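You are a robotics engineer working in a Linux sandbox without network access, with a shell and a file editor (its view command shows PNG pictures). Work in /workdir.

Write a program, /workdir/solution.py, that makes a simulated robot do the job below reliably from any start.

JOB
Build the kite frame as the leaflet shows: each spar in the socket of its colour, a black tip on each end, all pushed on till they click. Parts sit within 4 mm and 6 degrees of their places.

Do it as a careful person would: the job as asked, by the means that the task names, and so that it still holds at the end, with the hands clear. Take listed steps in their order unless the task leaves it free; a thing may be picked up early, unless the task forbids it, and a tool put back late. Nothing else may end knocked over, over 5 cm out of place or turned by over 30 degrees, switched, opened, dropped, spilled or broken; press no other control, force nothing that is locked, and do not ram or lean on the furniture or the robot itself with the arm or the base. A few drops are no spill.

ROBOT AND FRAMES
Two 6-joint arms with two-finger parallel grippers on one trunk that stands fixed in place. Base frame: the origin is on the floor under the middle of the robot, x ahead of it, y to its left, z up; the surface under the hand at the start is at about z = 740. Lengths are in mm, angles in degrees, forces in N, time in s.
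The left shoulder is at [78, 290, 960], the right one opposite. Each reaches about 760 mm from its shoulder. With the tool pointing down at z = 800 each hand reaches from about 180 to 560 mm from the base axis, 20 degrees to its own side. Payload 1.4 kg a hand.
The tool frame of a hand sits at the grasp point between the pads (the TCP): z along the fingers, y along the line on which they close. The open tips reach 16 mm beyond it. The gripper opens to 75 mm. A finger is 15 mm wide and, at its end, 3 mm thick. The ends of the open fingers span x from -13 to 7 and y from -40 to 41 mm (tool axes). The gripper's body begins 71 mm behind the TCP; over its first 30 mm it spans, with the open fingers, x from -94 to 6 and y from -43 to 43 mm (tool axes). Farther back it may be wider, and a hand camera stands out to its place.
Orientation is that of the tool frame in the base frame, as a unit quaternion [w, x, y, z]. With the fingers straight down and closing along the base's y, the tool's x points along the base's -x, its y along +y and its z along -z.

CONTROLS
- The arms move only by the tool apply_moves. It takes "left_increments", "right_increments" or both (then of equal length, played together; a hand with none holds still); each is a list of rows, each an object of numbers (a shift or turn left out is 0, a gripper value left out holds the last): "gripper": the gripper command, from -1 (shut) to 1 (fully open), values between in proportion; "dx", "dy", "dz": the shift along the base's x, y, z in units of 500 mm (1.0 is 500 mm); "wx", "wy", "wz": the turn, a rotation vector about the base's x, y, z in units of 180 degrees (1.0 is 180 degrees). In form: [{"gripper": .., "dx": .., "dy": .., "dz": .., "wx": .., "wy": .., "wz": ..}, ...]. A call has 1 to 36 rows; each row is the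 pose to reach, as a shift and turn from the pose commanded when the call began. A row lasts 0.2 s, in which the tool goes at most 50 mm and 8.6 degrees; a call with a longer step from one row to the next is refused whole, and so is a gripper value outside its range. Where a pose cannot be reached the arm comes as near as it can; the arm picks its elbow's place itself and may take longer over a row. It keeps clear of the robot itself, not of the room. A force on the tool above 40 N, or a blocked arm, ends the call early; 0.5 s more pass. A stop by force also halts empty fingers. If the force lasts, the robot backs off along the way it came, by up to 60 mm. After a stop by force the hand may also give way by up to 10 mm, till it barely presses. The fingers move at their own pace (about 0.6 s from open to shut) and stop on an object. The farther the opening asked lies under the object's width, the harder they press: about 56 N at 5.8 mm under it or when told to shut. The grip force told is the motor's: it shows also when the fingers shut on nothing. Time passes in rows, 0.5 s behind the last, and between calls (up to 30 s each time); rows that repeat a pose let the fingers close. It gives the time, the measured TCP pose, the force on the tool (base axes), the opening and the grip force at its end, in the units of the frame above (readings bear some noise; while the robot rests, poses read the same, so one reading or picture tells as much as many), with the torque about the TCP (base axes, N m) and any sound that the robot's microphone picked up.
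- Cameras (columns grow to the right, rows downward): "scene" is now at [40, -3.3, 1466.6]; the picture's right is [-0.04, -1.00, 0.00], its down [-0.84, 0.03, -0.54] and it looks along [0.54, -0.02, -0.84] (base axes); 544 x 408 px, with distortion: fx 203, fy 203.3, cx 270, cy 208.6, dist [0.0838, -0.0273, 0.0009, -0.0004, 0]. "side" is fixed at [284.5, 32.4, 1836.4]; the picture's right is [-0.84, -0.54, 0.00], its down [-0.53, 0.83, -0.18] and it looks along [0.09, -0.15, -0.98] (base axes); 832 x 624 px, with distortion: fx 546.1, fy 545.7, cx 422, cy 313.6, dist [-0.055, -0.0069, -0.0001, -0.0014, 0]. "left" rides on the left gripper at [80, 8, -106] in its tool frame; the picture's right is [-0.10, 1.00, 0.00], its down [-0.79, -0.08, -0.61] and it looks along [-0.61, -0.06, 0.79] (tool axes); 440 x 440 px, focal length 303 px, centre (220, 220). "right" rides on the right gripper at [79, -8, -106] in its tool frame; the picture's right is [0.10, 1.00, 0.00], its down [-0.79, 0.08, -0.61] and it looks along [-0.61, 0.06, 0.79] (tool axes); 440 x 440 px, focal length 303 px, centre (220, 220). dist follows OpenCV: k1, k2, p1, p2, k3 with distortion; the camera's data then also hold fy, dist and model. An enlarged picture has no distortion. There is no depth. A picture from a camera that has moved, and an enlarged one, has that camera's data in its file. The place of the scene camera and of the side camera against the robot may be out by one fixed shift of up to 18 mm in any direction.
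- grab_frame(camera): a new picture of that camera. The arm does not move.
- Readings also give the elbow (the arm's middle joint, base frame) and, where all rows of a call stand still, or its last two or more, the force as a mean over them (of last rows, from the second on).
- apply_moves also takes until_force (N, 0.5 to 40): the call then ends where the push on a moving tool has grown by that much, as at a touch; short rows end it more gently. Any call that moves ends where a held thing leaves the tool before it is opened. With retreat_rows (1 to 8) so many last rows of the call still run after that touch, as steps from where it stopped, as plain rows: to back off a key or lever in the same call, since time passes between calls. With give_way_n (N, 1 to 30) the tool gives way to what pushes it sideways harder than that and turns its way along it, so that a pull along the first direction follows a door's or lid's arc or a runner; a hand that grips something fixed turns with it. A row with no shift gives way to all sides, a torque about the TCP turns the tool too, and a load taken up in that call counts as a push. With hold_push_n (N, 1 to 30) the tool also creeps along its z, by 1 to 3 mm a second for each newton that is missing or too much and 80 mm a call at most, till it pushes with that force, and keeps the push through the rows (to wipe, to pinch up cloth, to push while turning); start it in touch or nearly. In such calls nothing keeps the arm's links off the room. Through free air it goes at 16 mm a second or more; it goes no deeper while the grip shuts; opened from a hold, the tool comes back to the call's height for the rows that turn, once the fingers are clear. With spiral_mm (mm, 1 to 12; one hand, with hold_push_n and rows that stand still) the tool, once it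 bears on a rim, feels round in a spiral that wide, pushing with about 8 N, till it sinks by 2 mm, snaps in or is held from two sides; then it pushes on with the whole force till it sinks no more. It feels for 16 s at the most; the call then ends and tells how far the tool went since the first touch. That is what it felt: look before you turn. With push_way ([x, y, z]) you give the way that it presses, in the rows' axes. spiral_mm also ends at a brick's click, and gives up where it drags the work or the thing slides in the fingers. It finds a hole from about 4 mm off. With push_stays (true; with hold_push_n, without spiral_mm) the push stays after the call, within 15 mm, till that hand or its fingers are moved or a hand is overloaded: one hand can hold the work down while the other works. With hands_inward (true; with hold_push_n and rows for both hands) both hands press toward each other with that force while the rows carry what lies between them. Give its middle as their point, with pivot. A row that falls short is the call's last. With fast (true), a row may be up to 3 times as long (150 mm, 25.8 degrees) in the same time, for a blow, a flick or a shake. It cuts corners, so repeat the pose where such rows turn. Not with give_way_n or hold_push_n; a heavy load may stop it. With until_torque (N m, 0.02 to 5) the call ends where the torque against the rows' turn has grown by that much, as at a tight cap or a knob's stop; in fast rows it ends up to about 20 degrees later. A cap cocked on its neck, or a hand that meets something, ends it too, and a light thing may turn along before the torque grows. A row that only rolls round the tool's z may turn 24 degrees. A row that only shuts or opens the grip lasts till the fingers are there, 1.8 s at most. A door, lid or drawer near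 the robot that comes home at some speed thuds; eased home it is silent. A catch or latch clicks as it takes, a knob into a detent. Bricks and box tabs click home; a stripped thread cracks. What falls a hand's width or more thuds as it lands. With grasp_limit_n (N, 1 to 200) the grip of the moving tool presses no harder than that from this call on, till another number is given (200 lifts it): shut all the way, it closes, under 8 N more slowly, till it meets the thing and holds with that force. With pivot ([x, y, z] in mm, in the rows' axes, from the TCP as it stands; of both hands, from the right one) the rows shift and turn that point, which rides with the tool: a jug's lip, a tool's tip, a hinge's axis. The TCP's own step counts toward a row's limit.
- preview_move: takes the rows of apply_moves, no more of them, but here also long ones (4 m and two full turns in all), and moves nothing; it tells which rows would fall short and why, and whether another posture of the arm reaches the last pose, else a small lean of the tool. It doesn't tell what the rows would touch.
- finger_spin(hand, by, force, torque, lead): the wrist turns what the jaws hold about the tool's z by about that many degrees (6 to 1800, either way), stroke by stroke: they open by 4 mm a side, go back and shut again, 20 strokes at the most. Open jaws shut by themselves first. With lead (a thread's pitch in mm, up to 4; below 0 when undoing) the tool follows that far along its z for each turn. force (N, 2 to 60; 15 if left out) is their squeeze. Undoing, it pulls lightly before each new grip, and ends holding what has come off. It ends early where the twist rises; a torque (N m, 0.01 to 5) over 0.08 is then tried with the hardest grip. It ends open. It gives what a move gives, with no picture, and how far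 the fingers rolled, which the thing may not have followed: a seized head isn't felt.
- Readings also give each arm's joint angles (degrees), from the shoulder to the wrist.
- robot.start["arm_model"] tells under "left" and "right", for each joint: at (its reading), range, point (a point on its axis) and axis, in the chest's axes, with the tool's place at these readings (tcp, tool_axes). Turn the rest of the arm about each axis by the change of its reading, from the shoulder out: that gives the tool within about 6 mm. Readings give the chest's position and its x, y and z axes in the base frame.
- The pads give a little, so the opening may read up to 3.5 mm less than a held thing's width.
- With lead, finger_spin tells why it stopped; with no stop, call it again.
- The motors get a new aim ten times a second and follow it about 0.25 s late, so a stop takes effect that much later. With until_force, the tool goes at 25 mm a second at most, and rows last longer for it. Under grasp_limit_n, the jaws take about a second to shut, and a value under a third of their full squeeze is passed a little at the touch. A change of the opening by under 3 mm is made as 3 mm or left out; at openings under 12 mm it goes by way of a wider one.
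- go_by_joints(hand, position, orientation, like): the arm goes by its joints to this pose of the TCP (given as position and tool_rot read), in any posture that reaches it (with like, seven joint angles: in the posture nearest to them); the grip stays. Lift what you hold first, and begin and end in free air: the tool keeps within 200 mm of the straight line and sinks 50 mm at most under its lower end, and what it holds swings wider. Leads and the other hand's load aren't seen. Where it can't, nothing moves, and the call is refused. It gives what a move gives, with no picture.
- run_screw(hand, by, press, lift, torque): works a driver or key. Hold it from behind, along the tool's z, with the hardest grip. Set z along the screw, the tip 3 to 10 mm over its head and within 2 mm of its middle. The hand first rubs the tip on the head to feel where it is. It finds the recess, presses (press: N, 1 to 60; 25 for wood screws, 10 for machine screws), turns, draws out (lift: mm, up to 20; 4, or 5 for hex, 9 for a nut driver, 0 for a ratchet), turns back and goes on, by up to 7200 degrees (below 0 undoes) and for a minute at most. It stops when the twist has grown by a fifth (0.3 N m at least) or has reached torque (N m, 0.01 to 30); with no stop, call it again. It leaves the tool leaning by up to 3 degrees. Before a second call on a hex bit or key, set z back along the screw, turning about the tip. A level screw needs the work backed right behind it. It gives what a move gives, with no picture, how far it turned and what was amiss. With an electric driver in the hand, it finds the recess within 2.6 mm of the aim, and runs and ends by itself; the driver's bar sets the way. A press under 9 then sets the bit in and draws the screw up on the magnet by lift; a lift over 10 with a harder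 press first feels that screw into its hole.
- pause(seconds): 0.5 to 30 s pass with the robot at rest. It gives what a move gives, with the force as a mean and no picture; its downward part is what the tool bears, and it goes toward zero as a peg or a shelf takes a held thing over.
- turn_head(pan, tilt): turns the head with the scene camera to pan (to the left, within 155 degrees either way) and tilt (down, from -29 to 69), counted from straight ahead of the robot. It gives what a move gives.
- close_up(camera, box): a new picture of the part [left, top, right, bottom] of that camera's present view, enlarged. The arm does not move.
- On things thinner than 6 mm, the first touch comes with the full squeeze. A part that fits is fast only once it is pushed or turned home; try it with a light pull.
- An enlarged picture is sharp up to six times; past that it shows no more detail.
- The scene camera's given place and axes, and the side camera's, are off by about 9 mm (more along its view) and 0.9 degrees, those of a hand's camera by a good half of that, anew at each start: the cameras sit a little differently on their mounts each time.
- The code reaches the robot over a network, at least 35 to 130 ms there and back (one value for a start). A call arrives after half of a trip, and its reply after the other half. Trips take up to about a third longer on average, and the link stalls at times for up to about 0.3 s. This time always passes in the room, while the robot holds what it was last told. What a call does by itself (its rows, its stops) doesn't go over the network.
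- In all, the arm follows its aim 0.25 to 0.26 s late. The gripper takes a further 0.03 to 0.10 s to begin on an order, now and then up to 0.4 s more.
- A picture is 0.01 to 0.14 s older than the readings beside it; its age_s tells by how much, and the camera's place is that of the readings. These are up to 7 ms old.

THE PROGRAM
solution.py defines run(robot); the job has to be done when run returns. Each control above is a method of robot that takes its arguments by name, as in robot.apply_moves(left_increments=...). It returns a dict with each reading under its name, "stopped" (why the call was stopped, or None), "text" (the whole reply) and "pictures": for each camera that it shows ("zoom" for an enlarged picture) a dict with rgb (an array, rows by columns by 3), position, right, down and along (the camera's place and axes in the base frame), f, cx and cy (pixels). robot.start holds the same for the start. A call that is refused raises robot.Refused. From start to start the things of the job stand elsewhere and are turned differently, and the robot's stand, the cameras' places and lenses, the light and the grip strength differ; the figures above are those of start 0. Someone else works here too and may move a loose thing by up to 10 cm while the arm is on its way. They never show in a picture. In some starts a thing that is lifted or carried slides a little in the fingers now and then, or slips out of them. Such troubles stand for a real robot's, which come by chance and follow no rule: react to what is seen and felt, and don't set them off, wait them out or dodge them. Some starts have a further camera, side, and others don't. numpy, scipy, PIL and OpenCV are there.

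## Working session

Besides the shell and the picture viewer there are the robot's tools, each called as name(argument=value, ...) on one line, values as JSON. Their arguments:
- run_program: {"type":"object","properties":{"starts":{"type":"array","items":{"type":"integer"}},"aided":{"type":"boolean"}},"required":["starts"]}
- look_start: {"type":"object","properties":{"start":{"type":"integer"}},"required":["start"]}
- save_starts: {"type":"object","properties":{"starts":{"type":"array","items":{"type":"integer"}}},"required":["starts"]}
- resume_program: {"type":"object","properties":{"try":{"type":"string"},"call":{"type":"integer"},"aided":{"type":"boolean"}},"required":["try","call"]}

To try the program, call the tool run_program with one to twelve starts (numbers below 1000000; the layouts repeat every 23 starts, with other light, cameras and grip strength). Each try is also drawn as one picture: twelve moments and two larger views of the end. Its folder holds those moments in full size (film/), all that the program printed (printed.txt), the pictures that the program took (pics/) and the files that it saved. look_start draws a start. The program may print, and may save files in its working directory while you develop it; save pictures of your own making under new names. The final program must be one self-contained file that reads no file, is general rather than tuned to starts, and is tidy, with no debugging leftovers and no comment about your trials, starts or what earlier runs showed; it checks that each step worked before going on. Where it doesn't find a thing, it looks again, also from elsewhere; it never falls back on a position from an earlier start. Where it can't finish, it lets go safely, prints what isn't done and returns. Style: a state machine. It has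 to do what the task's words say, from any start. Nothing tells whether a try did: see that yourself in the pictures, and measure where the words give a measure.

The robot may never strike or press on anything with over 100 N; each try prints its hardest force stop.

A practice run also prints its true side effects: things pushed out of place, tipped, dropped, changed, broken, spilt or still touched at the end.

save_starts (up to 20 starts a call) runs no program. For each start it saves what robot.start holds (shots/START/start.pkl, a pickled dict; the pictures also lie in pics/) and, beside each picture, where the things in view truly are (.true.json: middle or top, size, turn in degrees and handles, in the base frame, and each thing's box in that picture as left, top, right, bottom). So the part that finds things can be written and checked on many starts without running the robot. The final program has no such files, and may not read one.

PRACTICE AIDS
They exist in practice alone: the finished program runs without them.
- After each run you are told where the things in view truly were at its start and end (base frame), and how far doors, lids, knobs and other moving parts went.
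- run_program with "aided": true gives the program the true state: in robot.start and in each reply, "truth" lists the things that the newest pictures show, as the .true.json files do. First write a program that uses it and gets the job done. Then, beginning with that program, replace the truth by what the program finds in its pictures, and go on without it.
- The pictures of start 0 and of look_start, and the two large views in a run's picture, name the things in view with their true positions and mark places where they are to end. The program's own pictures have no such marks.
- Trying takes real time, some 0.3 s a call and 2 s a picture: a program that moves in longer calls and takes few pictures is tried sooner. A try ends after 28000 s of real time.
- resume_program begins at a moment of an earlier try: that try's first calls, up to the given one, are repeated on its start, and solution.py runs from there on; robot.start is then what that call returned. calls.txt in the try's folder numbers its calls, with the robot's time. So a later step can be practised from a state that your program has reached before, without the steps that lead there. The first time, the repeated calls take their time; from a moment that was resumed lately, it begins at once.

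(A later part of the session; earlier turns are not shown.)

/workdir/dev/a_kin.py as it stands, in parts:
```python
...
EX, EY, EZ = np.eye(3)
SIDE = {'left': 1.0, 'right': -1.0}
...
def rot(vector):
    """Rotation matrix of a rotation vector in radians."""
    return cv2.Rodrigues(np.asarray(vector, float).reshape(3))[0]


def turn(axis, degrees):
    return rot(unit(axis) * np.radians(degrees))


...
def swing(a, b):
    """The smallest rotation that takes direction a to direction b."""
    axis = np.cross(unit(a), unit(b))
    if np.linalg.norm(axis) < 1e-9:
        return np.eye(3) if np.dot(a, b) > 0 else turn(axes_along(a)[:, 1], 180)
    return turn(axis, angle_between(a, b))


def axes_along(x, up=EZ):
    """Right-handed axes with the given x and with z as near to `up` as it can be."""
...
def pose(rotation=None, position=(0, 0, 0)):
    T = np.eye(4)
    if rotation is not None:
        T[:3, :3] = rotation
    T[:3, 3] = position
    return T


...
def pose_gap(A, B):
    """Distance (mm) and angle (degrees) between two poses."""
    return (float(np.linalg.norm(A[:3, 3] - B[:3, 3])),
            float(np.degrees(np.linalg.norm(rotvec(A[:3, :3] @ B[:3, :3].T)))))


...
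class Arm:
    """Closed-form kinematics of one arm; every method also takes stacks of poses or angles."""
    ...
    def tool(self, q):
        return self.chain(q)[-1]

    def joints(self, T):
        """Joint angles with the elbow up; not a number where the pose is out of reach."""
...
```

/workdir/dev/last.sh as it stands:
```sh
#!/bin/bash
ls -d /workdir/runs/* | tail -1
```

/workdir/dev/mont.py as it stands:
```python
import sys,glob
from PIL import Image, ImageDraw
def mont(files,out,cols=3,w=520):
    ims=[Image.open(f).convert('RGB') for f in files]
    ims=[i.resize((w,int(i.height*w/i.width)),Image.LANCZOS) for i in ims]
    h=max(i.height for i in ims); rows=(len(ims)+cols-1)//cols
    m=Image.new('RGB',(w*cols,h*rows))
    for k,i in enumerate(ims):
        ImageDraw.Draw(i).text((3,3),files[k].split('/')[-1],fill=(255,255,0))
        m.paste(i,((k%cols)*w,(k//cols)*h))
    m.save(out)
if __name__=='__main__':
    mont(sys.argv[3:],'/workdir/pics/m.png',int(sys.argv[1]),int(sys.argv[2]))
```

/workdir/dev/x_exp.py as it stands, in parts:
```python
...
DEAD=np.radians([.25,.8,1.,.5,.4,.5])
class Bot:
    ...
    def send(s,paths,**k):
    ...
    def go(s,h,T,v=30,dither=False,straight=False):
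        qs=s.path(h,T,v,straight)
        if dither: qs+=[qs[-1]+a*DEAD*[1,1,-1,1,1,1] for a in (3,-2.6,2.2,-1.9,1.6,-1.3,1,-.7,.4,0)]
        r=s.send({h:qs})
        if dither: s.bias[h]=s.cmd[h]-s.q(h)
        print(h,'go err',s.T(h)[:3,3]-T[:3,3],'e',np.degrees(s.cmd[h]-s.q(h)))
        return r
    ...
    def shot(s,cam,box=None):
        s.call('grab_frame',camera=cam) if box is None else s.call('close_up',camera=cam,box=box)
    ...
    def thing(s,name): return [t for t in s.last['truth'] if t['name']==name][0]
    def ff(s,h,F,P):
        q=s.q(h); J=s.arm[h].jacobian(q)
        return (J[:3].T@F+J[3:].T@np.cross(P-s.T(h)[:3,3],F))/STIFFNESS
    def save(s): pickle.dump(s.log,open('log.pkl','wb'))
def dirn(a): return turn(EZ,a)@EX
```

View /workdir/pics/m.png

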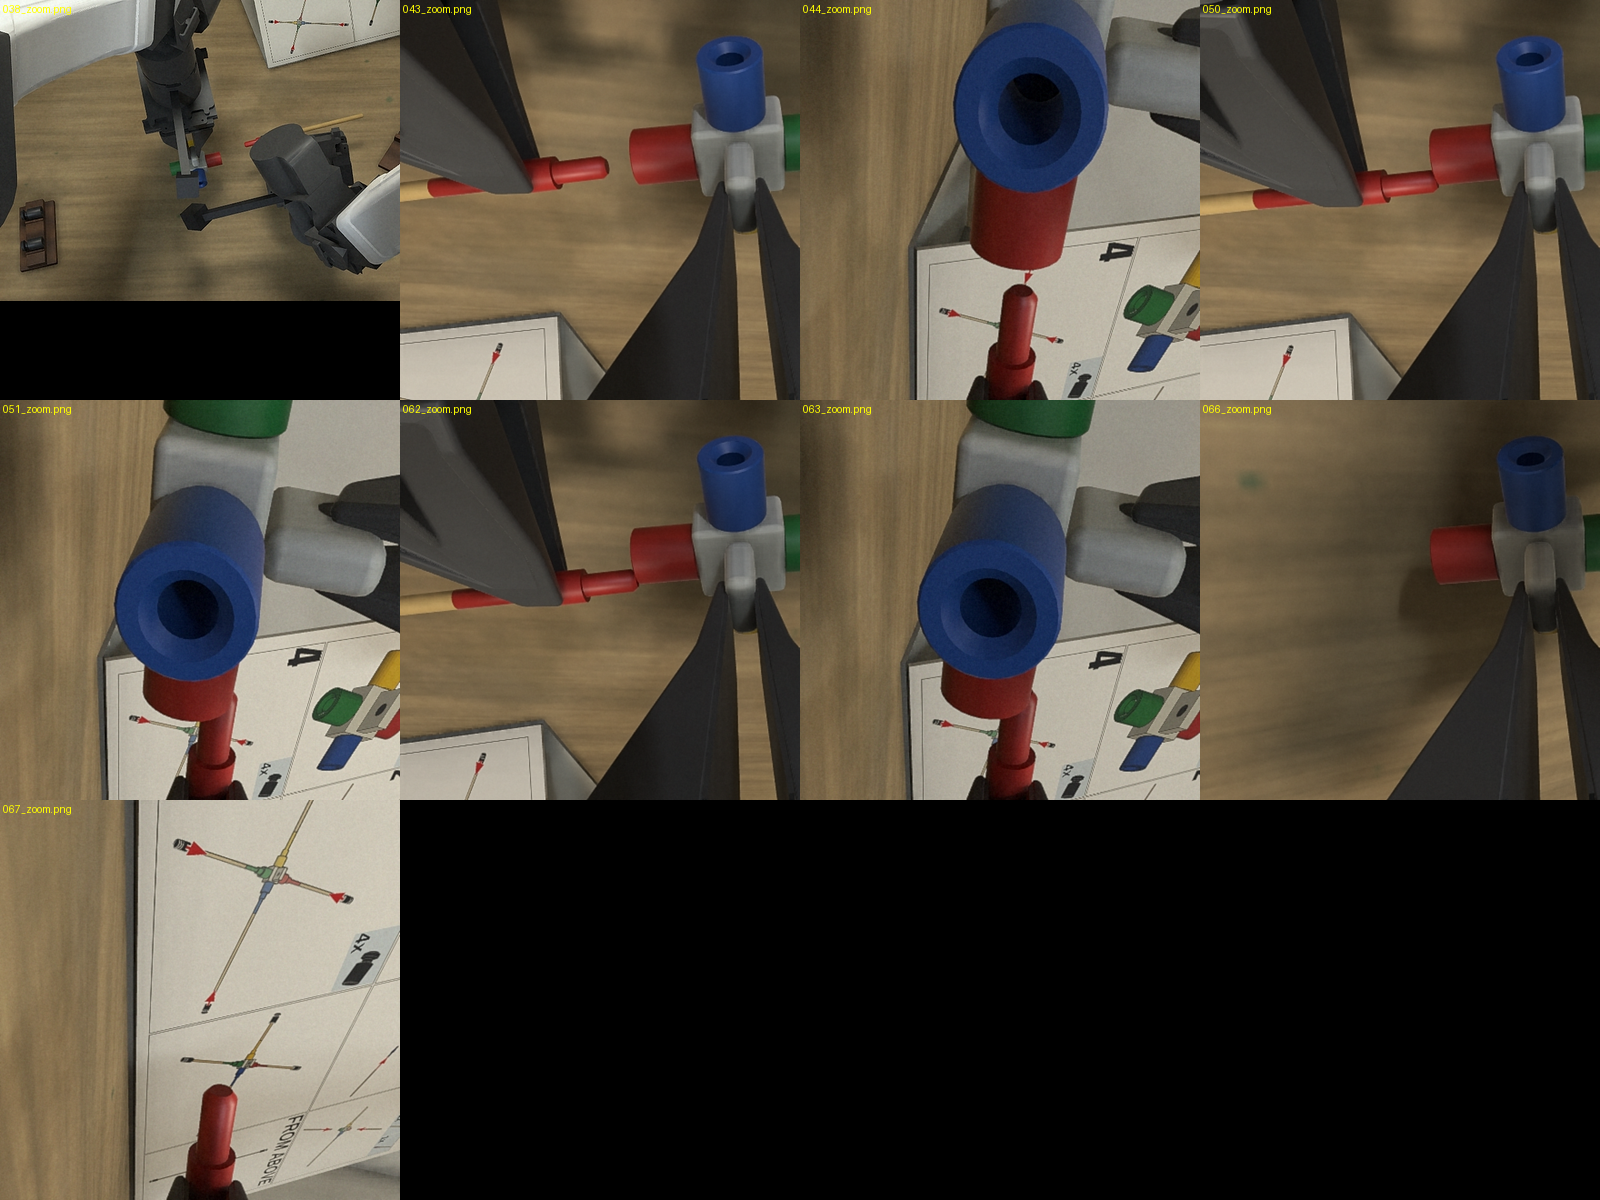

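```bash
cd /workdir; cat > dev/t4.py <<'E'
import pickle,sys
exec(open('dev/a_kin.py').read())
np.set_printoptions(precision=1,suppress=True,linewidth=190)
L=pickle.load(open('runs/012_start0/log.pkl','rb'))
def T(r,h):
    q=r[h+'_tool_rot']; return pose(Rotation.from_quat([q[1],q[2],q[3],q[0]]).as_matrix(),r[h+'_position'])
C={}
for i,(n,k,r) in enumerate(L):
    if n!='apply_moves': continue
    for h in SIDE:
        if h not in C: C[h]=T(L[0][2],h)
        if h+'_increments' in k:
            w=k[h+'_increments'][-1]
            if i>0:
              C[h]=pose(rot(np.pi*np.array([w['wx'],w['wy'],w['wz']]))@C[h][:3,:3],C[h][:3,3]+500*np.array([w['dx'],w['dy'],w['dz']]))
            A=Arm([60,300*SIDE[h],960])
            print(i,h,pose_gap(C[h],T(r,h)),np.degrees(A.joints(C[h])-A.joints(T(r,h))),r['time'],r['stopped'])
print(L[18][2]['text'])
E
python dev/t4.py
```

```text
0 right (0.0, 0.0) [0. 0. 0. 0. 0. 0.] 41.0 None
1 right (1.289161682238704, 0.34150875369185424) [ 0.1 -0.3 -0.1  0.7  0.2  0.5] 43.9 None
2 right (1.2933468647272581, 0.33174758485208555) [ 0.1 -0.3  0.3  0.4  0.3  0.3] 46.7 None
5 right (2.5889048233887353, 0.4906650354328924) [ 0.2 -0.1  0.1  0.7  0.3  0.5] 48.6 None
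6 right (4.766600368430719, 0.642331189268151) [0.3 0.1 0.1 0.8 0.2 0.7] 50.2 None
7 right (7.809543880449296, 1.0718817999864068) [ 0.6  0.2  0.   0.7 -0.3  0.8] 51.8 None
8 right (9.754170784443703, 1.6173904134834347) [ 0.7  0.  -0.1  1.1 -0.8  0.8] 53.5 None
11 left (15.854375210791535, 3.645706761809516) [-0.4 -0.  -0.4 -2.1  2.4 -0.5] 55.2 None
11 right (21.602219721895217, 4.1937190930718025) [ 1.3 -0.  -0.4  0.8 -2.9  0.5] 55.2 None
12 left (29.925246137636424, 6.556807728009684) [-0.9 -0.1 -0.7 -4.   4.1 -1.1] 56.6 None
12 right (34.58662251679621, 6.912148644032718) [ 1.9 -0.2 -0.6  0.5 -5.   0.5] 56.6 None
13 left (43.649899748668666, 9.544955618286421) [-1.4 -0.2 -1.  -5.7  6.  -1.5] 58.0 None
13 right (47.668753309048874, 9.545080156159615) [ 2.6 -0.4 -0.8  0.5 -6.9  0.6] 58.0 None
14 left (57.67056269746506, 12.564660446858186) [-1.8 -0.4 -1.2 -7.6  7.7 -2.1] 59.5 None
14 right (60.818907774581376, 12.226959893473559) [ 3.3 -0.5 -1.   0.  -8.9  0.4] 59.5 None
15 left (71.81792822081384, 15.585842079492224) [-2.3 -0.5 -1.4 -9.6  9.5 -2.6] 60.9 None
15 right (74.20728346826677, 14.970993711931676) [  3.9  -0.5  -1.3  -0.3 -10.9   0.3] 60.9 None
16 left (85.8431639445559, 18.569646819422896) [ -2.8  -0.7  -1.7 -11.4  11.4  -3. ] 62.3 None
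16 right (87.71891307023967, 17.72942512811306) [  4.6  -0.7  -1.5  -0.6 -12.9   0.2] 62.3 None
17 left (99.90442754859501, 21.57834481840492) [ -3.3  -0.8  -1.9 -13.4  13.1  -3.6] 63.8 None
17 right (100.81169236646166, 20.43788548475687) [  5.2  -0.8  -1.8  -0.7 -14.9   0.3] 63.8 None
18 left (124.47940957960108, 27.290008765455887) [ -3.9  -1.   -2.2 -17.   16.7  -4.9] 65.7 stopped in row 4 (left hand): the arm was blocked; the commanded pose is now the measured one
18 right (118.79215583453062, 24.992201356826786) [  5.7  -1.   -2.1  -1.5 -18.8   0.3] 65.7 stopped in row 4 (left hand): the arm was blocked; the commanded pose is now the measured one
21 left (107.12179983551437, 23.420778337998414) [-4.3 -5.4 -2.3 -8.  16.6 -0.1] 68.2 None
21 right (109.38234803862413, 22.469159782918634) [  7.4  -4.1   6.6  -5.2 -15.    0.2] 68.2 None
time: 65.7
left_position: [465.1, 136.2, 841.1]
left_tool_rot: [0.125, -0.134, 0.982, 0.039]
left_ft_force: [-0.7, 1.0, -0.4]
left_wrist_torque: [0.13, 0.03, -0.09]
left_gripper_width: 6.9
left_grasp_force: 55.7
left_joint angles: [22.8, 39.6, 0.0, 82.2, 48.0, 101.1, 37.3]
left_elbow: [232.9, 227.0, 1164.0]
right_position: [466.1, 87.3, 813.0]
right_tool_rot: [0.461, 0.504, 0.548, 0.484]
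right_ft_force: [0.2, 0.3, -0.5]
right_wrist_torque: [-0.01, 0.04, -0.03]
right_gripper_width: 8.8
right_grasp_force: 55.7
right_joint angles: [53.7, 62.6, 0.0, 111.4, -74.4, 139.5, 96.4]
right_elbow: [211.0, -95.1, 1080.9]
left joints allow a turn about the tool's z of: [160.0, -80.0]
right joints allow a turn about the tool's z of: [20.0, -210.0]
chest position: [-0.1, 0.0, 959.9]
chest axes: [[1.0, 0.0, 0.0], [0.0, 1.0, 0.0], [0.0, 0.0, 1.0]]
head pan, tilt: [-2.2, 57.5]
stops so far: 1
stopped in row 4 (left hand): the arm was blocked; the commanded pose is now the measured one
```

```bash
cd /workdir; cat > dev/e3.py <<'E'
def run(robot):
    b=Bot(robot); b.grip={'left':-1,'right':-1}
    try: main(b)
    finally: b.save()
def rel(b):
    c=b.thing('centre cross'); s=b.thing('red spar')
    u=dirn(c['yaw']+90); mouth=np.array(c['centre'])-[0,0,7]+32*u
    el=np.radians(90-s['tilt']); a=dirn(s['yaw']+90)*np.cos(el)+EZ*np.sin(el)
    if a@u<0: a=-a
    end=np.array(s['centre'])-80.5*a
    return mouth,u,end,a,c
def show(b,tag):
    m,u,e,a,c=rel(b); A=axes_along(u)
    print(tag,'gap',(e-m)@A,'ang',np.degrees(a@A)[1:],'ctilt',c['tilt'],'mouth',m,'FL',b.last['left_ft_force'],'FR',b.last['right_ft_force'],b.last['left_gripper_width'],b.last['right_gripper_width'],b.last['time'])
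def main(b):
    m,u,e,a,c=rel(b)
    X=pose(None,e)@pose(turn(a,22))@pose(None,-e)
    b.go('right',X@b.T('right'),dither=True)
    for d in (10,5,4,0,-3,-6):
        m,u,e,a,c=rel(b); show(b,'al')
        X=pose(None,m+d*u)@pose(swing(a,u))@pose(None,-e)
        b.go('right',X@b.T('right'),dither=True)
    show(b,'al'); b.shot('left',[20,80,260,320]);b.shot('right',[120,0,320,200])
    T=b.T('right'); m,u,e,a,c=rel(b)
    q0={h:b.cmd[h].copy() for h in SIDE}
    f={'left':b.ff('left',u,m),'right':b.ff('right',-u,m)}
    fw=b.arm['right'].joints(pose(None,-u)@T)-b.q('right')
    for F in list(range(1,26,1)):
        m,u,e,a,c=rel(b)
        q0['right']=q0['right']+fw*(2 if F<6 else 0)
        r=b.send({h:[q0[h]+(F-1+k)*f[h] for k in (.5,1,1)] for h in SIDE}); show(b,f'F {F}')
        print('      e',[np.degrees(b.q(h)-q0[h]) for h in SIDE],[pose_gap(b.T(h),b.arm[h].tool(b.cmd[h])) for h in SIDE])
        if 'click' in r['text'] or r['stopped']: break
    b.shot('left',[20,80,260,320]);b.shot('right',[120,0,320,200])
    if not r['stopped']:
        b.send({h:[q0[h]+k*f[h] for k in np.linspace(F,0,8)] for h in SIDE}); show(b,'end')
        b.shot('left',[20,80,260,320]);b.shot('right',[120,0,320,200])
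E
cat dev/a_kin.py dev/b_body.py dev/x_exp.py dev/e3.py > solution.py
```

```text
(no output)
```

resume_program(try="010_start0", call=31, aided=true)

```text
start 0: the program ran to its end; ended at 76 s after 25 calls; force stops 0; side effects: kf cross is still touched; kf wing a is still touched; picture: runs/013_start0/film.png
truly, at the start (base frame, mm): centre cross middle [531.0, 52.0, 757.0], turned 156.0 degrees; yellow spar middle [510.0, -218.0, 759.0], turned -123.0 degrees; spar tip middle [385.0, 340.0, 761.0], turned 12.0 degrees; blue spar middle [536.0, -194.0, 759.0], turned -123.0 degrees; spar tip middle [405.0, -394.0, 761.0], turned 22.0 degrees; red spar middle [554.0, -166.0, 759.0], turned -123.0 degrees; spar tip middle [428.0, 350.0, 761.0], turned 12.0 degrees; green spar middle [499.0, -252.0, 759.0], turned -123.0 degrees; spar tip middle [445.0, -378.0, 761.0], turned 22.0 degrees; tip board middle [406.0, 344.0, 748.0], turned -77.0 degrees; tip board middle [425.0, -387.0, 748.0], turned -68.0 degrees
truly, at the end (base frame, mm): centre cross middle [465.0, 144.0, 814.0], turned -166.0 degrees; yellow spar middle [509.0, -219.0, 759.0], turned -123.0 degrees; spar tip middle [385.0, 340.0, 761.0], turned 12.0 degrees; blue spar middle [535.0, -195.0, 759.0], turned -123.0 degrees; spar tip middle [405.0, -394.0, 761.0], turned 22.0 degrees; red spar middle [493.0, 37.0, 808.0], turned 6.0 degrees; spar tip middle [428.0, 350.0, 761.0], turned 12.0 degrees; green spar middle [498.0, -252.0, 759.0], turned -123.0 degrees; spar tip middle [445.0, -378.0, 761.0], turned 22.0 degrees; tip board middle [406.0, 344.0, 748.0], turned -77.0 degrees; spar rest middle [518.0, -204.0, 750.0], turned -123.0 degrees; leaflet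 middle [827.0, -124.0, 873.0], turned -73.0 degrees
, -0.1,  0.1, -0.2])] [(51.66652570194956, 11.158659340883087), (54.89104264864943, 10.845317256979813)]
F 8 gap [ 0.  11.8  5.2] ang [-7. -3.] ctilt 2 mouth [474.7 111.  807. ] FL [-4.0, 8.1, -0.7] FR [1.1, -10.6, 2.7] 6.9 8.8 68.3
      e [array([ 0. , -0.1, -0.2,  0.5, -0. , -0. ]), array([-0.5, -0.6,  0.4,  0.2,  0.1,  0. ])] [(58.7219478728246, 12.602013920937491), (61.51098703429774, 12.29560618204955)]
F 9 gap [ 0.2 13.2  5.2] ang [-8. -3.] ctilt 2 mouth [474.7 111.  807. ] FL [-6.4, 11.2, -1.4] FR [1.4, -10.8, 2.4] 6.9 8.8 69.6
      e [array([-0. , -0. , -0.3,  0.5, -0.1, -0. ]), array([-0.5, -0.5,  0.4, -0. ,  0. , -0.1])] [(65.68200708940967, 14.15484290652784), (68.19860060815019, 13.632291974405481)]
F 10 gap [ 0.2 13.2  5.2] ang [-8. -3.] ctilt 2 mouth [474.7 111.  807. ] FL [-1.6, 9.5, -0.1] FR [2.2, -11.9, 1.0] 6.9 8.8 70.8
      e [array([-0.1, -0.1, -0.4,  0.6, -0.1, -0.1]), array([-0.4, -0.5,  0.3, -0.1,  0. , -0.2])] [(72.69960597867582, 15.706572811823616), (74.754293207309, 15.035720589950976)]
F 11 gap [ 0.2 13.2  5.2] ang [-8. -3.] ctilt 2 mouth [474.7 111.  807. ] FL [-4.7, 10.8, -0.6] FR [3.2, -12.2, 1.3] 6.9 8.8 72.0
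      e [array([-0.1, -0.1, -0.3,  0.5,  0. , -0.2]), array([-0.5, -0.6,  0.4,  0. , -0.2, -0.1])] [(79.87339425465622, 17.15380675291661), (81.53080791204682, 16.326871007625954)]
F 12 gap [ 0.2 13.2  5.2] ang [-8. -3.] ctilt 3 mouth [474.7 111.  807. ] FL [-4.8, 10.6, 1.2] FR [3.5, -12.2, 1.6] 6.9 8.8 73.2
      e [array([-0.1, -0. , -0.3,  0.4,  0.1, -0.2]), array([-0.4, -0.6,  0.3,  0.1, -0.1, -0.1])] [(86.75137296348457, 18.595201699105612), (88.05259200166743, 17.786554113185563)]
F 13 gap [ 0.2 13.2  5.2] ang [-8. -3.] ctilt 3 mouth [474.7 111.  807. ] FL [-6.9, 14.3, -0.6] FR [1.9, -12.7, -0.2] 6.9 8.8 74.5
      e [array([-0.1, -0.1, -0.3,  0.4,  0.1, -0.2]), array([-0.4, -0.5,  0.3, -0. , -0.1, -0.1])] [(93.72176074599474, 20.107787416604364), (94.71205735906693, 19.179995536291703)]
   >> 23 stopped in row 3 (left hand): the arm was blocked; the commanded pose is now the measured one ['stops so far: 1', 'stopped in row 3 (left hand): the arm was blocked; the commanded pose is now the measured one']
F 14 gap [11.3 17.4  5.2] ang [-9.9 -3. ] ctilt 5 mouth [468.7 119.  807. ] FL [-0.4, 0.6, -0.1] FR [1.3, 0.6, -1.0] 6.9 8.8 76.2
      e [array([ 0. , -0. , -0.2,  2.7, -2.1,  0.7]), array([-0.3, -0.5,  0.3,  0.4,  2.2, -0.2])] [(114.01987252770492, 25.025088969849648), (108.21770307192615, 22.95246945848178)]
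```

```bash
cd /workdir; d=$(sh dev/last.sh); cat $d/printed.txt; python dev/mont.py 4 400 $d/pics/*.png
```

```text
right go err [0.7 1.2 2.7] e [ 0.1  0.4  0.  -0.3  0.4 -0.3]
al gap [31.1  6.7  7. ] ang [2. 0.] ctilt 1 mouth [476.7 105.  806. ] FL [-1.3, 1.5, -0.8] FR [-0.6, -0.2, -0.2] 6.9 8.8 41.0
right go err [-0.9 -1.8 -1.6] e [ 0.1  0.2 -0.3  0.3  0.3  0.2]
al gap [11.   0.5 -1. ] ang [-1.  0.] ctilt 1 mouth [476.7 105.  806. ] FL [-1.2, 1.0, 0.2] FR [-0.6, 0.3, -1.1] 6.9 8.8 43.9
right go err [ 1.1  1.  -0.4] e [ 0.2  0.2  0.  -0.2  0.6  0. ]
al gap [ 6.6  3.7 -1. ] ang [-1.  0.] ctilt 1 mouth [476.7 105.  806. ] FL [-0.4, 0.0, -1.0] FR [0.4, -0.7, -0.6] 6.9 8.8 46.7
right go err [-0.4  0.2 -0.2] e [ 0.1  0.1  0.1 -0.2  0.2 -0. ]
al gap [ 2.7 -0.9  0. ] ang [0. 0.] ctilt 1 mouth [476.7 105.  806. ] FL [-0.8, 0.0, -1.7] FR [1.1, -0.2, -1.9] 6.9 8.8 49.5
right go err [ 0.9 -0.2 -0.1] e [ 0.2  0.1  0.2 -0.2  0.5  0.3]
al gap [0.8 1.  1.4] ang [-1. -1.] ctilt 1 mouth [476.7 106.  806. ] FL [-0.8, 1.2, -0.6] FR [0.8, 1.9, -2.3] 6.9 8.8 52.3
right go err [-0.2 -0.9  0.1] e [ 0.2  0.   0.1 -0.   0.1  0. ]
al gap [-1.   5.7  0.4] ang [-4. -1.] ctilt 1 mouth [476.7 106.  807. ] FL [-1.1, 1.0, -1.7] FR [0.0, -0.5, 0.3] 6.9 8.8 55.2
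right go err [ 0.7 -1.8  0.3] e [ 0.2  0.3 -0.1 -0.4 -0.3 -0.2]
al gap [-0.3  9.   2.8] ang [-5. -2.] ctilt 2 mouth [473.7 108.  807. ] FL [-1.2, 0.9, -0.5] FR [0.4, 0.6, -0.6] 6.9 8.8 58.0
F 1 gap [-0.3  9.   3.8] ang [-5. -2.] ctilt 2 mouth [473.7 108.  807. ] FL [-3.7, 3.0, -1.2] FR [-0.7, -2.8, 0.9] 6.9 8.8 59.5
      e [array([ 0. , -0.1,  0.1,  0.6,  0. ,  0.1]), array([-0.4, -0.2,  0.3, -0.2,  0. , -0.1])] [(9.214955945416714, 1.976506846113761), (10.548541839066328, 1.8039194119272426)]
F 2 gap [-0.3  9.   3.8] ang [-5. -2.] ctilt 2 mouth [473.7 108.  807. ] FL [-3.1, 3.3, -0.1] FR [-0.4, -4.9, 1.2] 6.9 8.8 60.7
      e [array([-0.1, -0. , -0.2,  0.7,  0. , -0. ]), array([-0.4, -0.3,  0.5, -0.2,  0.1,  0.1])] [(15.281655049866904, 3.517475238029427), (18.77856831336943, 3.415636258686474)]
F 3 gap [-0.1 10.4  5.2] ang [-6. -3.] ctilt 2 mouth [474.7 109.  807. ] FL [-1.0, 2.6, -1.4] FR [-1.2, -5.2, 2.0] 6.9 8.8 61.9
      e [array([-0.1, -0. , -0.3,  0.8, -0.1, -0.1]), array([-0.6, -0.4,  0.5, -0.2, -0.1, -0.1])] [(22.678718851010284, 5.121591111200549), (26.484980077825497, 4.841003325034266)]
F 4 gap [-0.1 10.4  5.2] ang [-6. -3.] ctilt 2 mouth [474.7 109.  807. ] FL [-1.5, 4.0, 0.5] FR [1.2, -6.2, 0.8] 6.9 8.8 63.3
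      e [array([-0.1, -0.1, -0.1,  0.5, -0.1, -0.1]), array([-0.7, -0.5,  0.7, -0.4, -0.2, -0.2])] [(29.647500770248367, 6.5290094681603605), (34.548767029868614, 6.299612969299279)]
F 5 gap [ 0.  11.8  5.2] ang [-7. -3.] ctilt 2 mouth [474.7 110.  807. ] FL [-2.2, 5.6, 0.0] FR [1.6, -8.7, 2.7] 6.9 8.8 64.5
      e [array([ 0. , -0.1, -0.2,  0.7, -0.2, -0.1]), array([-0.7, -0.4,  0.6, -0.3, -0. , -0.3])] [(37.52822165822742, 8.193771964746468), (41.973649245472785, 7.927697736516458)]
F 6 gap [ 0.  11.8  5.2] ang [-7. -3.] ctilt 2 mouth [474.7 111.  807. ] FL [-4.8, 7.1, -0.8] FR [1.5, -8.9, 1.6] 6.9 8.8 65.8
      e [array([ 0. , -0.1, -0.2,  0.6, -0.1, -0.1]), array([-0.6, -0.6,  0.5,  0.1,  0.2, -0.1])] [(44.77365997152515, 9.642337411204254), (48.35583548506273, 9.508342541303906)]
F 7 gap [ 0.  11.8  5.2] ang [-7. -3.] ctilt 2 mouth [474.7 111.  807. ] FL [-5.0, 8.7, -1.0] FR [0.7, -7.8, 2.0] 6.9 8.8 67.0
      e [array([-0. , -0.1, -0.2,  0.5, -0.2, -0.1]), array([-0.6, -0.5,  0.4, -0.1,  0.1, -0.2])] [(51.66652570194956, 11.158659340883087), (54.89104264864943, 10.845317256979813)]
F 8 gap [ 0.  11.8  5.2] ang [-7. -3.] ctilt 2 mouth [474.7 111.  807. ] FL [-4.0, 8.1, -0.7] FR [1.1, -10.6, 2.7] 6.9 8.8 68.3
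      e [array([ 0. , -0.1, -0.2,  0.5, -0. , -0. ]), array([-0.5, -0.6,  0.4,  0.2,  0.1,  0. ])] [(58.7219478728246, 12.602013920937491), (61.51098703429774, 12.29560618204955)]
F 9 gap [ 0.2 13.2  5.2] ang [-8. -3.] ctilt 2 mouth [474.7 111.  807. ] FL [-6.4, 11.2, -1.4] FR [1.4, -10.8, 2.4] 6.9 8.8 69.6
      e [array([-0. , -0. , -0.3,  0.5, -0.1, -0. ]), array([-0.5, -0.5,  0.4, -0. ,  0. , -0.1])] [(65.68200708940967, 14.15484290652784), (68.19860060815019, 13.632291974405481)]
F 10 gap [ 0.2 13.2  5.2] ang [-8. -3.] ctilt 2 mouth [474.7 111.  807. ] FL [-1.6, 9.5, -0.1] FR [2.2, -11.9, 1.0] 6.9 8.8 70.8
      e [array([-0.1, -0.1, -0.4,  0.6, -0.1, -0.1]), array([-0.4, -0.5,  0.3, -0.1,  0. , -0.2])] [(72.69960597867582, 15.706572811823616), (74.754293207309, 15.035720589950976)]
F 11 gap [ 0.2 13.2  5.2] ang [-8. -3.] ctilt 2 mouth [474.7 111.  807. ] FL [-4.7, 10.8, -0.6] FR [3.2, -12.2, 1.3] 6.9 8.8 72.0
      e [array([-0.1, -0.1, -0.3,  0.5,  0. , -0.2]), array([-0.5, -0.6,  0.4,  0. , -0.2, -0.1])] [(79.87339425465622, 17.15380675291661), (81.53080791204682, 16.326871007625954)]
F 12 gap [ 0.2 13.2  5.2] ang [-8. -3.] ctilt 3 mouth [474.7 111.  807. ] FL [-4.8, 10.6, 1.2] FR [3.5, -12.2, 1.6] 6.9 8.8 73.2
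      e [array([-0.1, -0. , -0.3,  0.4,  0.1, -0.2]), array([-0.4, -0.6,  0.3,  0.1, -0.1, -0.1])] [(86.75137296348457, 18.595201699105612), (88.05259200166743, 17.786554113185563)]
F 13 gap [ 0.2 13.2  5.2] ang [-8. -3.] ctilt 3 mouth [474.7 111.  807. ] FL [-6.9, 14.3, -0.6] FR [1.9, -12.7, -0.2] 6.9 8.8 74.5
      e [array([-0.1, -0.1, -0.3,  0.4,  0.1, -0.2]), array([-0.4, -0.5,  0.3, -0. , -0.1, -0.1])] [(93.72176074599474, 20.107787416604364), (94.71205735906693, 19.179995536291703)]
   >> 23 stopped in row 3 (left hand): the arm was blocked; the commanded pose is now the measured one ['stops so far: 1', 'stopped in row 3 (left hand): the arm was blocked; the commanded pose is now the measured one']
F 14 gap [11.3 17.4  5.2] ang [-9.9 -3. ] ctilt 5 mouth [468.7 119.  807. ] FL [-0.4, 0.6, -0.1] FR [1.3, 0.6, -1.0] 6.9 8.8 76.2
      e [array([ 0. , -0. , -0.2,  2.7, -2.1,  0.7]), array([-0.3, -0.5,  0.3,  0.4,  2.2, -0.2])] [(114.01987252770492, 25.025088969849648), (108.21770307192615, 22.95246945848178)]
```

View /workdir/pics/m.png

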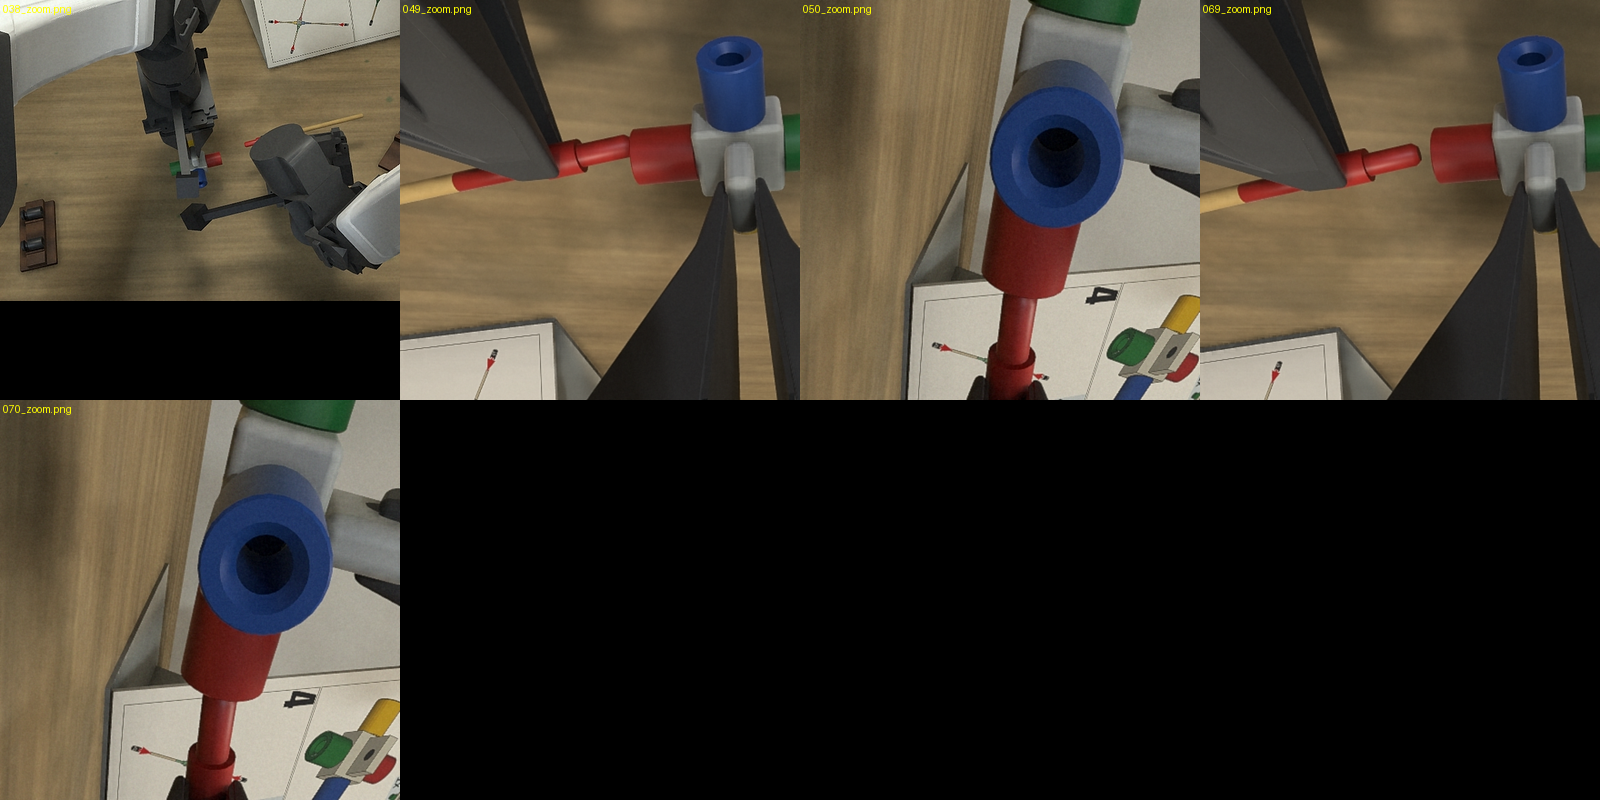

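```bash
cd /workdir; sed -n 28,45p runs/013_start0/calls.txt | cut -c1-150; cat > dev/e4.py <<'E'
def run(robot):
    b=Bot(robot); b.grip={'left':-1,'right':-1}
    try: main(b)
    finally: b.save()
def main(b):
    b.shot('left',[80,120,200,240]);b.shot('right',[150,80,290,220])
    c=b.thing('centre cross'); print(c,b.thing('red spar'))
    print(b.T('left'),b.T('right'))
E
cat dev/a_kin.py dev/b_body.py dev/x_exp.py dev/e4.py > solution.py
```

```text
28 37.1 s grab_frame
29 37.3 s grab_frame
30 37.4 s close_up
31 37.5 s close_up
32 41.0 s apply_moves
33 43.9 s apply_moves
34 46.7 s apply_moves
35 49.5 s apply_moves
36 52.3 s apply_moves
37 55.2 s apply_moves
38 58.0 s apply_moves
39 58.1 s close_up
40 58.2 s close_up
41 59.5 s apply_moves
42 60.7 s apply_moves
43 61.9 s apply_moves
44 63.3 s apply_moves
45 64.5 s apply_moves
```

resume_program(try="013_start0", call=35, aided=true)

```text
start 0: the program ran to its end; ended at 50 s after 2 calls; force stops 0; side effects: kf cross is still touched; kf wing a is still touched; picture: runs/014_start0/film.png
truly, at the start (base frame, mm): centre cross middle [531.0, 52.0, 757.0], turned 156.0 degrees; yellow spar middle [510.0, -218.0, 759.0], turned -123.0 degrees; spar tip middle [385.0, 340.0, 761.0], turned 12.0 degrees; blue spar middle [536.0, -194.0, 759.0], turned -123.0 degrees; spar tip middle [405.0, -394.0, 761.0], turned 22.0 degrees; red spar middle [554.0, -166.0, 759.0], turned -123.0 degrees; spar tip middle [428.0, 350.0, 761.0], turned 12.0 degrees; green spar middle [499.0, -252.0, 759.0], turned -123.0 degrees; spar tip middle [445.0, -378.0, 761.0], turned 22.0 degrees; tip board middle [406.0, 344.0, 748.0], turned -77.0 degrees; tip board middle [425.0, -387.0, 748.0],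 turned -68.0 degrees
truly, at the end (base frame, mm): centre cross middle [469.0, 136.0, 813.0], turned -166.0 degrees; yellow spar middle [509.0, -219.0, 759.0], turned -123.0 degrees; spar tip middle [385.0, 340.0, 761.0], turned 12.0 degrees; blue spar middle [535.0, -195.0, 759.0], turned -123.0 degrees; spar tip middle [405.0, -394.0, 761.0], turned 22.0 degrees; red spar middle [496.0, 24.0, 806.0], turned 14.0 degrees; spar tip middle [428.0, 350.0, 761.0], turned 12.0 degrees; green spar middle [498.0, -252.0, 759.0], turned -123.0 degrees; spar tip middle [445.0, -378.0, 761.0], turned 22.0 degrees; tip board middle [406.0, 344.0, 748.0], turned -77.0 degrees; spar rest middle [518.0, -204.0, 750.0], turned -123.0 degrees; leaflet middle [827.0, -124.0, 873.0], turned -73.0 degrees
{'name': 'centre cross', 'centre': [469.0, 136.0, 813.0], 'size': [64.0, 64.0, 34.0], 'yaw': -166.0, 'tilt': 1, 'foot_top_z': [795.0, 831.0]} {'name': 'red spar', 'centre': [496.0, 24.0, 806.0], 'size': [10.0, 10.0, 161.0], 'yaw': 14.0, 'tilt': 90, 'foot_top_z': [799.0, 812.0]}
[[ -0.9  -0.3   0.3 469.8]
 [ -0.3   1.    0.1 130.3]
 [ -0.3  -0.   -1.  840.4]
 [  0.    0.    0.    1. ]] [[ -0.1   0.1   1.  466.1]
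 [  1.    0.    0.1  74.2]
 [ -0.    1.   -0.1 808.4]
 [  0.    0.    0.    1. ]]
```

```bash
cd /workdir; d=$(sh dev/last.sh); ls $d/pics; python dev/mont.py 3 600 $d/pics/*.png
```

```text
045_zoom.json
045_zoom.png
046_zoom.json
046_zoom.png
```

View /workdir/pics/m.png

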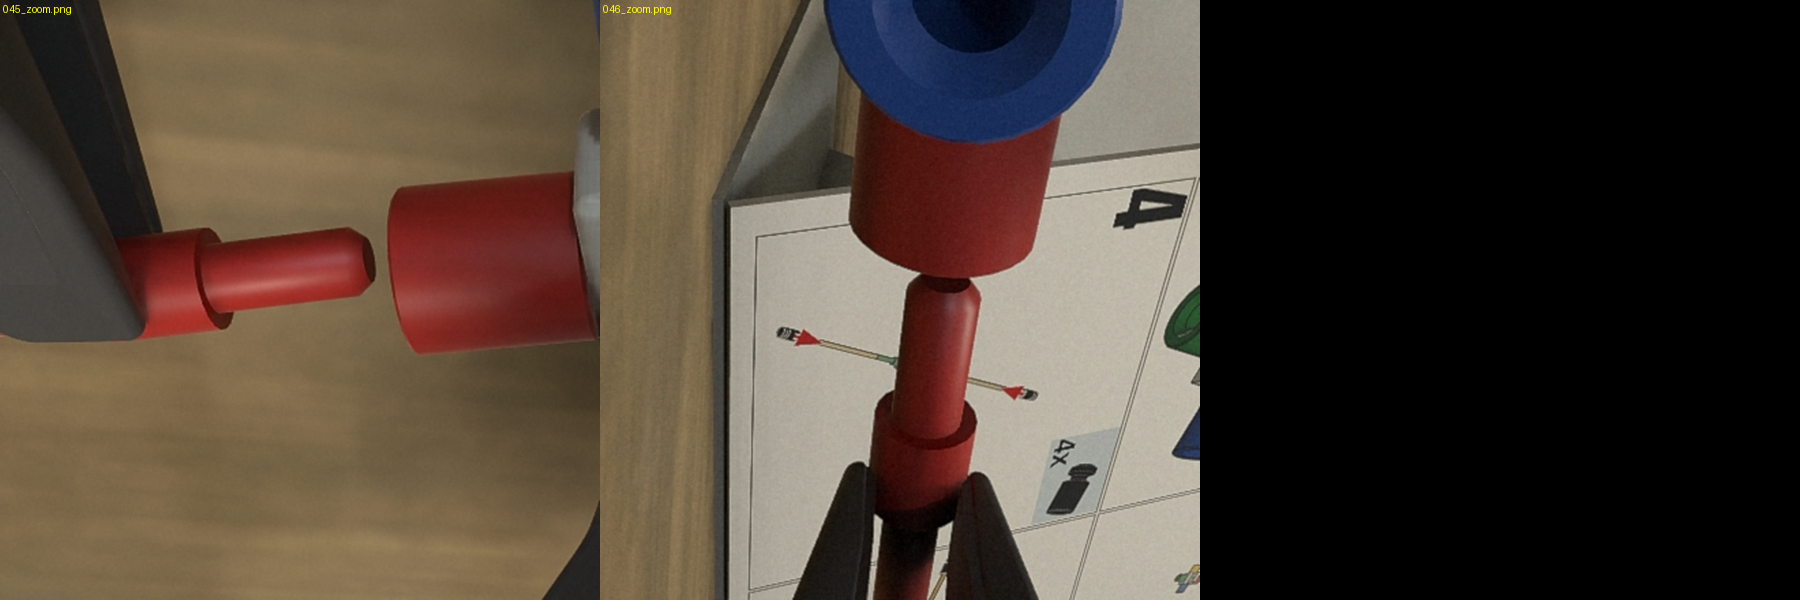

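```bash
cd /workdir; cat > dev/e5.py <<'E'
def run(robot):
    b=Bot(robot); b.grip={'left':-1,'right':-1}
    try: main(b)
    finally: b.save()
def show(b,tag,u):
    c=b.thing('centre cross'); s=b.thing('red spar')
    print(tag,'gap %.1f'%((np.array(s['centre'])-c['centre'])@u-32-80.5),'read',(b.T('right')[:3,3]-b.T('left')[:3,3])@axes_along(u),'ctilt',c['tilt'],'FL',b.last['left_ft_force'],'FR',b.last['right_ft_force'],b.last['left_gripper_width'],b.last['right_gripper_width'],b.last['time'])
def main(b):
    c=b.thing('centre cross'); u=dirn(c['yaw']+90); m=np.array(c['centre'])-[0,0,7]+32*u
    T=b.T('right')
    show(b,'0',u)
    for d in (3,6,9,12,15,18):
        q=b.arm['right'].joints(pose(None,-d*u)@T)
        b.send({'right':[q+a*DEAD*[1,1,-1,1,1,1] for a in (2,-1.7,1.4,-1.1,.8,-.5,0)]}); show(b,f'in {d}',u)
        if d in (6,18): b.shot('left',[80,120,200,240]);b.shot('right',[150,80,290,220])
    q0={h:b.cmd[h].copy() for h in SIDE}
    f={'left':b.ff('left',u,m),'right':b.ff('right',-u,m)}
    for F in (3,6,9,12,15,18,21,24):
        ramp=list(np.linspace(0,F,8)[1:])+list(np.linspace(F,0,8))
        r=b.send({h:[q0[h]+k*f[h] for k in ramp] for h in SIDE}); show(b,f'F {F}',u)
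        b.shot('left',[80,120,200,240])
        if 'click' in r['text'] or r['stopped']: break
    b.shot('right',[150,80,290,220])
E
cat dev/a_kin.py dev/b_body.py dev/x_exp.py dev/e5.py > solution.py
```

```text
(no output)
```

resume_program(try="013_start0", call=35, aided=true)

```text
start 0: the program ran to its end; ended at 93 s after 27 calls; force stops 0; side effects: kf cross is still touched; kf wing a is still touched; picture: runs/015_start0/film.png
truly, at the start (base frame, mm): centre cross middle [531.0, 52.0, 757.0], turned 156.0 degrees; yellow spar middle [510.0, -218.0, 759.0], turned -123.0 degrees; spar tip middle [385.0, 340.0, 761.0], turned 12.0 degrees; blue spar middle [536.0, -194.0, 759.0], turned -123.0 degrees; spar tip middle [405.0, -394.0, 761.0], turned 22.0 degrees; red spar middle [554.0, -166.0, 759.0], turned -123.0 degrees; spar tip middle [428.0, 350.0, 761.0], turned 12.0 degrees; green spar middle [499.0, -252.0, 759.0], turned -123.0 degrees; spar tip middle [445.0, -378.0, 761.0], turned 22.0 degrees; tip board middle [406.0, 344.0, 748.0], turned -77.0 degrees; tip board middle [425.0, -387.0, 748.0], turned -68.0 degrees
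truly, at the end (base frame, mm): centre cross middle [468.0, 134.0, 815.0], turned -166.0 degrees; yellow spar middle [509.0, -219.0, 759.0], turned -123.0 degrees; spar tip middle [385.0, 340.0, 761.0], turned 12.0 degrees; blue spar middle [535.0, -195.0, 759.0], turned -123.0 degrees; spar tip middle [405.0, -394.0, 761.0], turned 22.0 degrees; red spar middle [491.0, 40.0, 804.0], turned 18.0 degrees; spar tip middle [428.0, 350.0, 761.0], turned 12.0 degrees; green spar middle [498.0, -252.0, 759.0], turned -123.0 degrees; spar tip middle [445.0, -378.0, 761.0], turned 22.0 degrees; tip board middle [406.0, 344.0, 748.0], turned -77.0 degrees; spar rest middle [518.0, -204.0, 750.0], turned -123.0 degrees; leaflet middle [827.0, -124.0, 873.0], turned -73.0 degrees
0 gap 2.7 read [ 53.5 -17.2 -32. ] ctilt 1 FL [-1.4, 0.0, -1.2] FR [0.5, 0.0, -1.7] 6.9 8.8 49.5
in 3 gap 1.0 read [ 50.5 -16.2 -31. ] ctilt 1 FL [-0.5, -0.1, -0.3] FR [-1.4, -2.5, 2.5] 6.9 8.8 51.5
in 6 gap 0.8 read [ 49.6 -17.  -32.9] ctilt 1 FL [-1.4, 0.3, -0.5] FR [1.2, -0.5, -1.1] 6.9 8.8 53.5
in 9 gap -1.4 read [ 46.7 -17.1 -33.2] ctilt 1 FL [-1.5, 0.7, 0.0] FR [0.7, 0.2, -1.5] 6.9 8.8 55.8
in 12 gap -3.4 read [ 45.4 -16.3 -33.4] ctilt 1 FL [-0.6, 0.7, -0.5] FR [0.9, 0.5, 0.1] 6.9 8.8 57.9
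in 15 gap -7.0 read [ 42.  -15.1 -33.1] ctilt 2 FL [-0.6, -0.4, -0.8] FR [0.4, -1.6, 0.9] 6.9 8.8 59.9
in 18 gap -10.2 read [ 37.6 -15.5 -33.3] ctilt 2 FL [-0.6, 0.1, -1.0] FR [-0.1, -0.1, 0.5] 6.9 8.8 62.0
F 3 gap -15.2 read [ 35.7 -15.3 -33.2] ctilt 2 FL [4.9, -2.5, 0.2] FR [-0.3, 1.5, -0.4] 6.9 8.8 65.9
F 6 gap -15.2 read [ 34.4 -14.6 -33.3] ctilt 2 FL [4.6, -2.0, -0.7] FR [1.8, 1.6, -1.6] 6.9 8.8 69.7
F 9 gap -14.3 read [ 34.8 -14.7 -32.8] ctilt 2 FL [-1.3, -0.5, 0.0] FR [2.0, 4.0, -3.7] 6.9 8.8 73.5
F 12 gap -14.3 read [ 34.1 -15.  -32.7] ctilt 2 FL [1.4, -0.5, 0.7] FR [0.8, 1.0, -4.1] 6.9 8.8 77.2
F 15 gap -14.3 read [ 33.9 -15.2 -33.3] ctilt 2 FL [2.2, -1.0, 0.9] FR [-1.1, -0.4, 2.5] 6.9 8.8 81.0
   >> 21 None ['heard: snap']
F 18 gap -15.5 read [ 33.3 -15.7 -33.4] ctilt 2 FL [3.7, -0.7, 0.3] FR [0.9, -0.8, -1.5] 6.9 8.8 84.7
F 21 gap -15.7 read [ 32.3 -15.4 -33.6] ctilt 2 FL [3.5, -0.4, 0.5] FR [-0.3, -0.5, 0.3] 6.9 8.8 88.5
F 24 gap -15.7 read [ 34.4 -15.5 -33.5] ctilt 2 FL [-4.9, 2.2, -0.2] FR [-0.1, 0.7, -0.8] 6.9 8.8 92.3
```

```bash
cd /workdir; d=$(sh dev/last.sh); cat $d/printed.txt; python dev/mont.py 4 400 $d/pics/*.png
```

```text
0 gap 2.7 read [ 53.5 -17.2 -32. ] ctilt 1 FL [-1.4, 0.0, -1.2] FR [0.5, 0.0, -1.7] 6.9 8.8 49.5
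in 3 gap 1.0 read [ 50.5 -16.2 -31. ] ctilt 1 FL [-0.5, -0.1, -0.3] FR [-1.4, -2.5, 2.5] 6.9 8.8 51.5
in 6 gap 0.8 read [ 49.6 -17.  -32.9] ctilt 1 FL [-1.4, 0.3, -0.5] FR [1.2, -0.5, -1.1] 6.9 8.8 53.5
in 9 gap -1.4 read [ 46.7 -17.1 -33.2] ctilt 1 FL [-1.5, 0.7, 0.0] FR [0.7, 0.2, -1.5] 6.9 8.8 55.8
in 12 gap -3.4 read [ 45.4 -16.3 -33.4] ctilt 1 FL [-0.6, 0.7, -0.5] FR [0.9, 0.5, 0.1] 6.9 8.8 57.9
in 15 gap -7.0 read [ 42.  -15.1 -33.1] ctilt 2 FL [-0.6, -0.4, -0.8] FR [0.4, -1.6, 0.9] 6.9 8.8 59.9
in 18 gap -10.2 read [ 37.6 -15.5 -33.3] ctilt 2 FL [-0.6, 0.1, -1.0] FR [-0.1, -0.1, 0.5] 6.9 8.8 62.0
F 3 gap -15.2 read [ 35.7 -15.3 -33.2] ctilt 2 FL [4.9, -2.5, 0.2] FR [-0.3, 1.5, -0.4] 6.9 8.8 65.9
F 6 gap -15.2 read [ 34.4 -14.6 -33.3] ctilt 2 FL [4.6, -2.0, -0.7] FR [1.8, 1.6, -1.6] 6.9 8.8 69.7
F 9 gap -14.3 read [ 34.8 -14.7 -32.8] ctilt 2 FL [-1.3, -0.5, 0.0] FR [2.0, 4.0, -3.7] 6.9 8.8 73.5
F 12 gap -14.3 read [ 34.1 -15.  -32.7] ctilt 2 FL [1.4, -0.5, 0.7] FR [0.8, 1.0, -4.1] 6.9 8.8 77.2
F 15 gap -14.3 read [ 33.9 -15.2 -33.3] ctilt 2 FL [2.2, -1.0, 0.9] FR [-1.1, -0.4, 2.5] 6.9 8.8 81.0
   >> 21 None ['heard: snap']
F 18 gap -15.5 read [ 33.3 -15.7 -33.4] ctilt 2 FL [3.7, -0.7, 0.3] FR [0.9, -0.8, -1.5] 6.9 8.8 84.7
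F 21 gap -15.7 read [ 32.3 -15.4 -33.6] ctilt 2 FL [3.5, -0.4, 0.5] FR [-0.3, -0.5, 0.3] 6.9 8.8 88.5
F 24 gap -15.7 read [ 34.4 -15.5 -33.5] ctilt 2 FL [-4.9, 2.2, -0.2] FR [-0.1, 0.7, -0.8] 6.9 8.8 92.3
```

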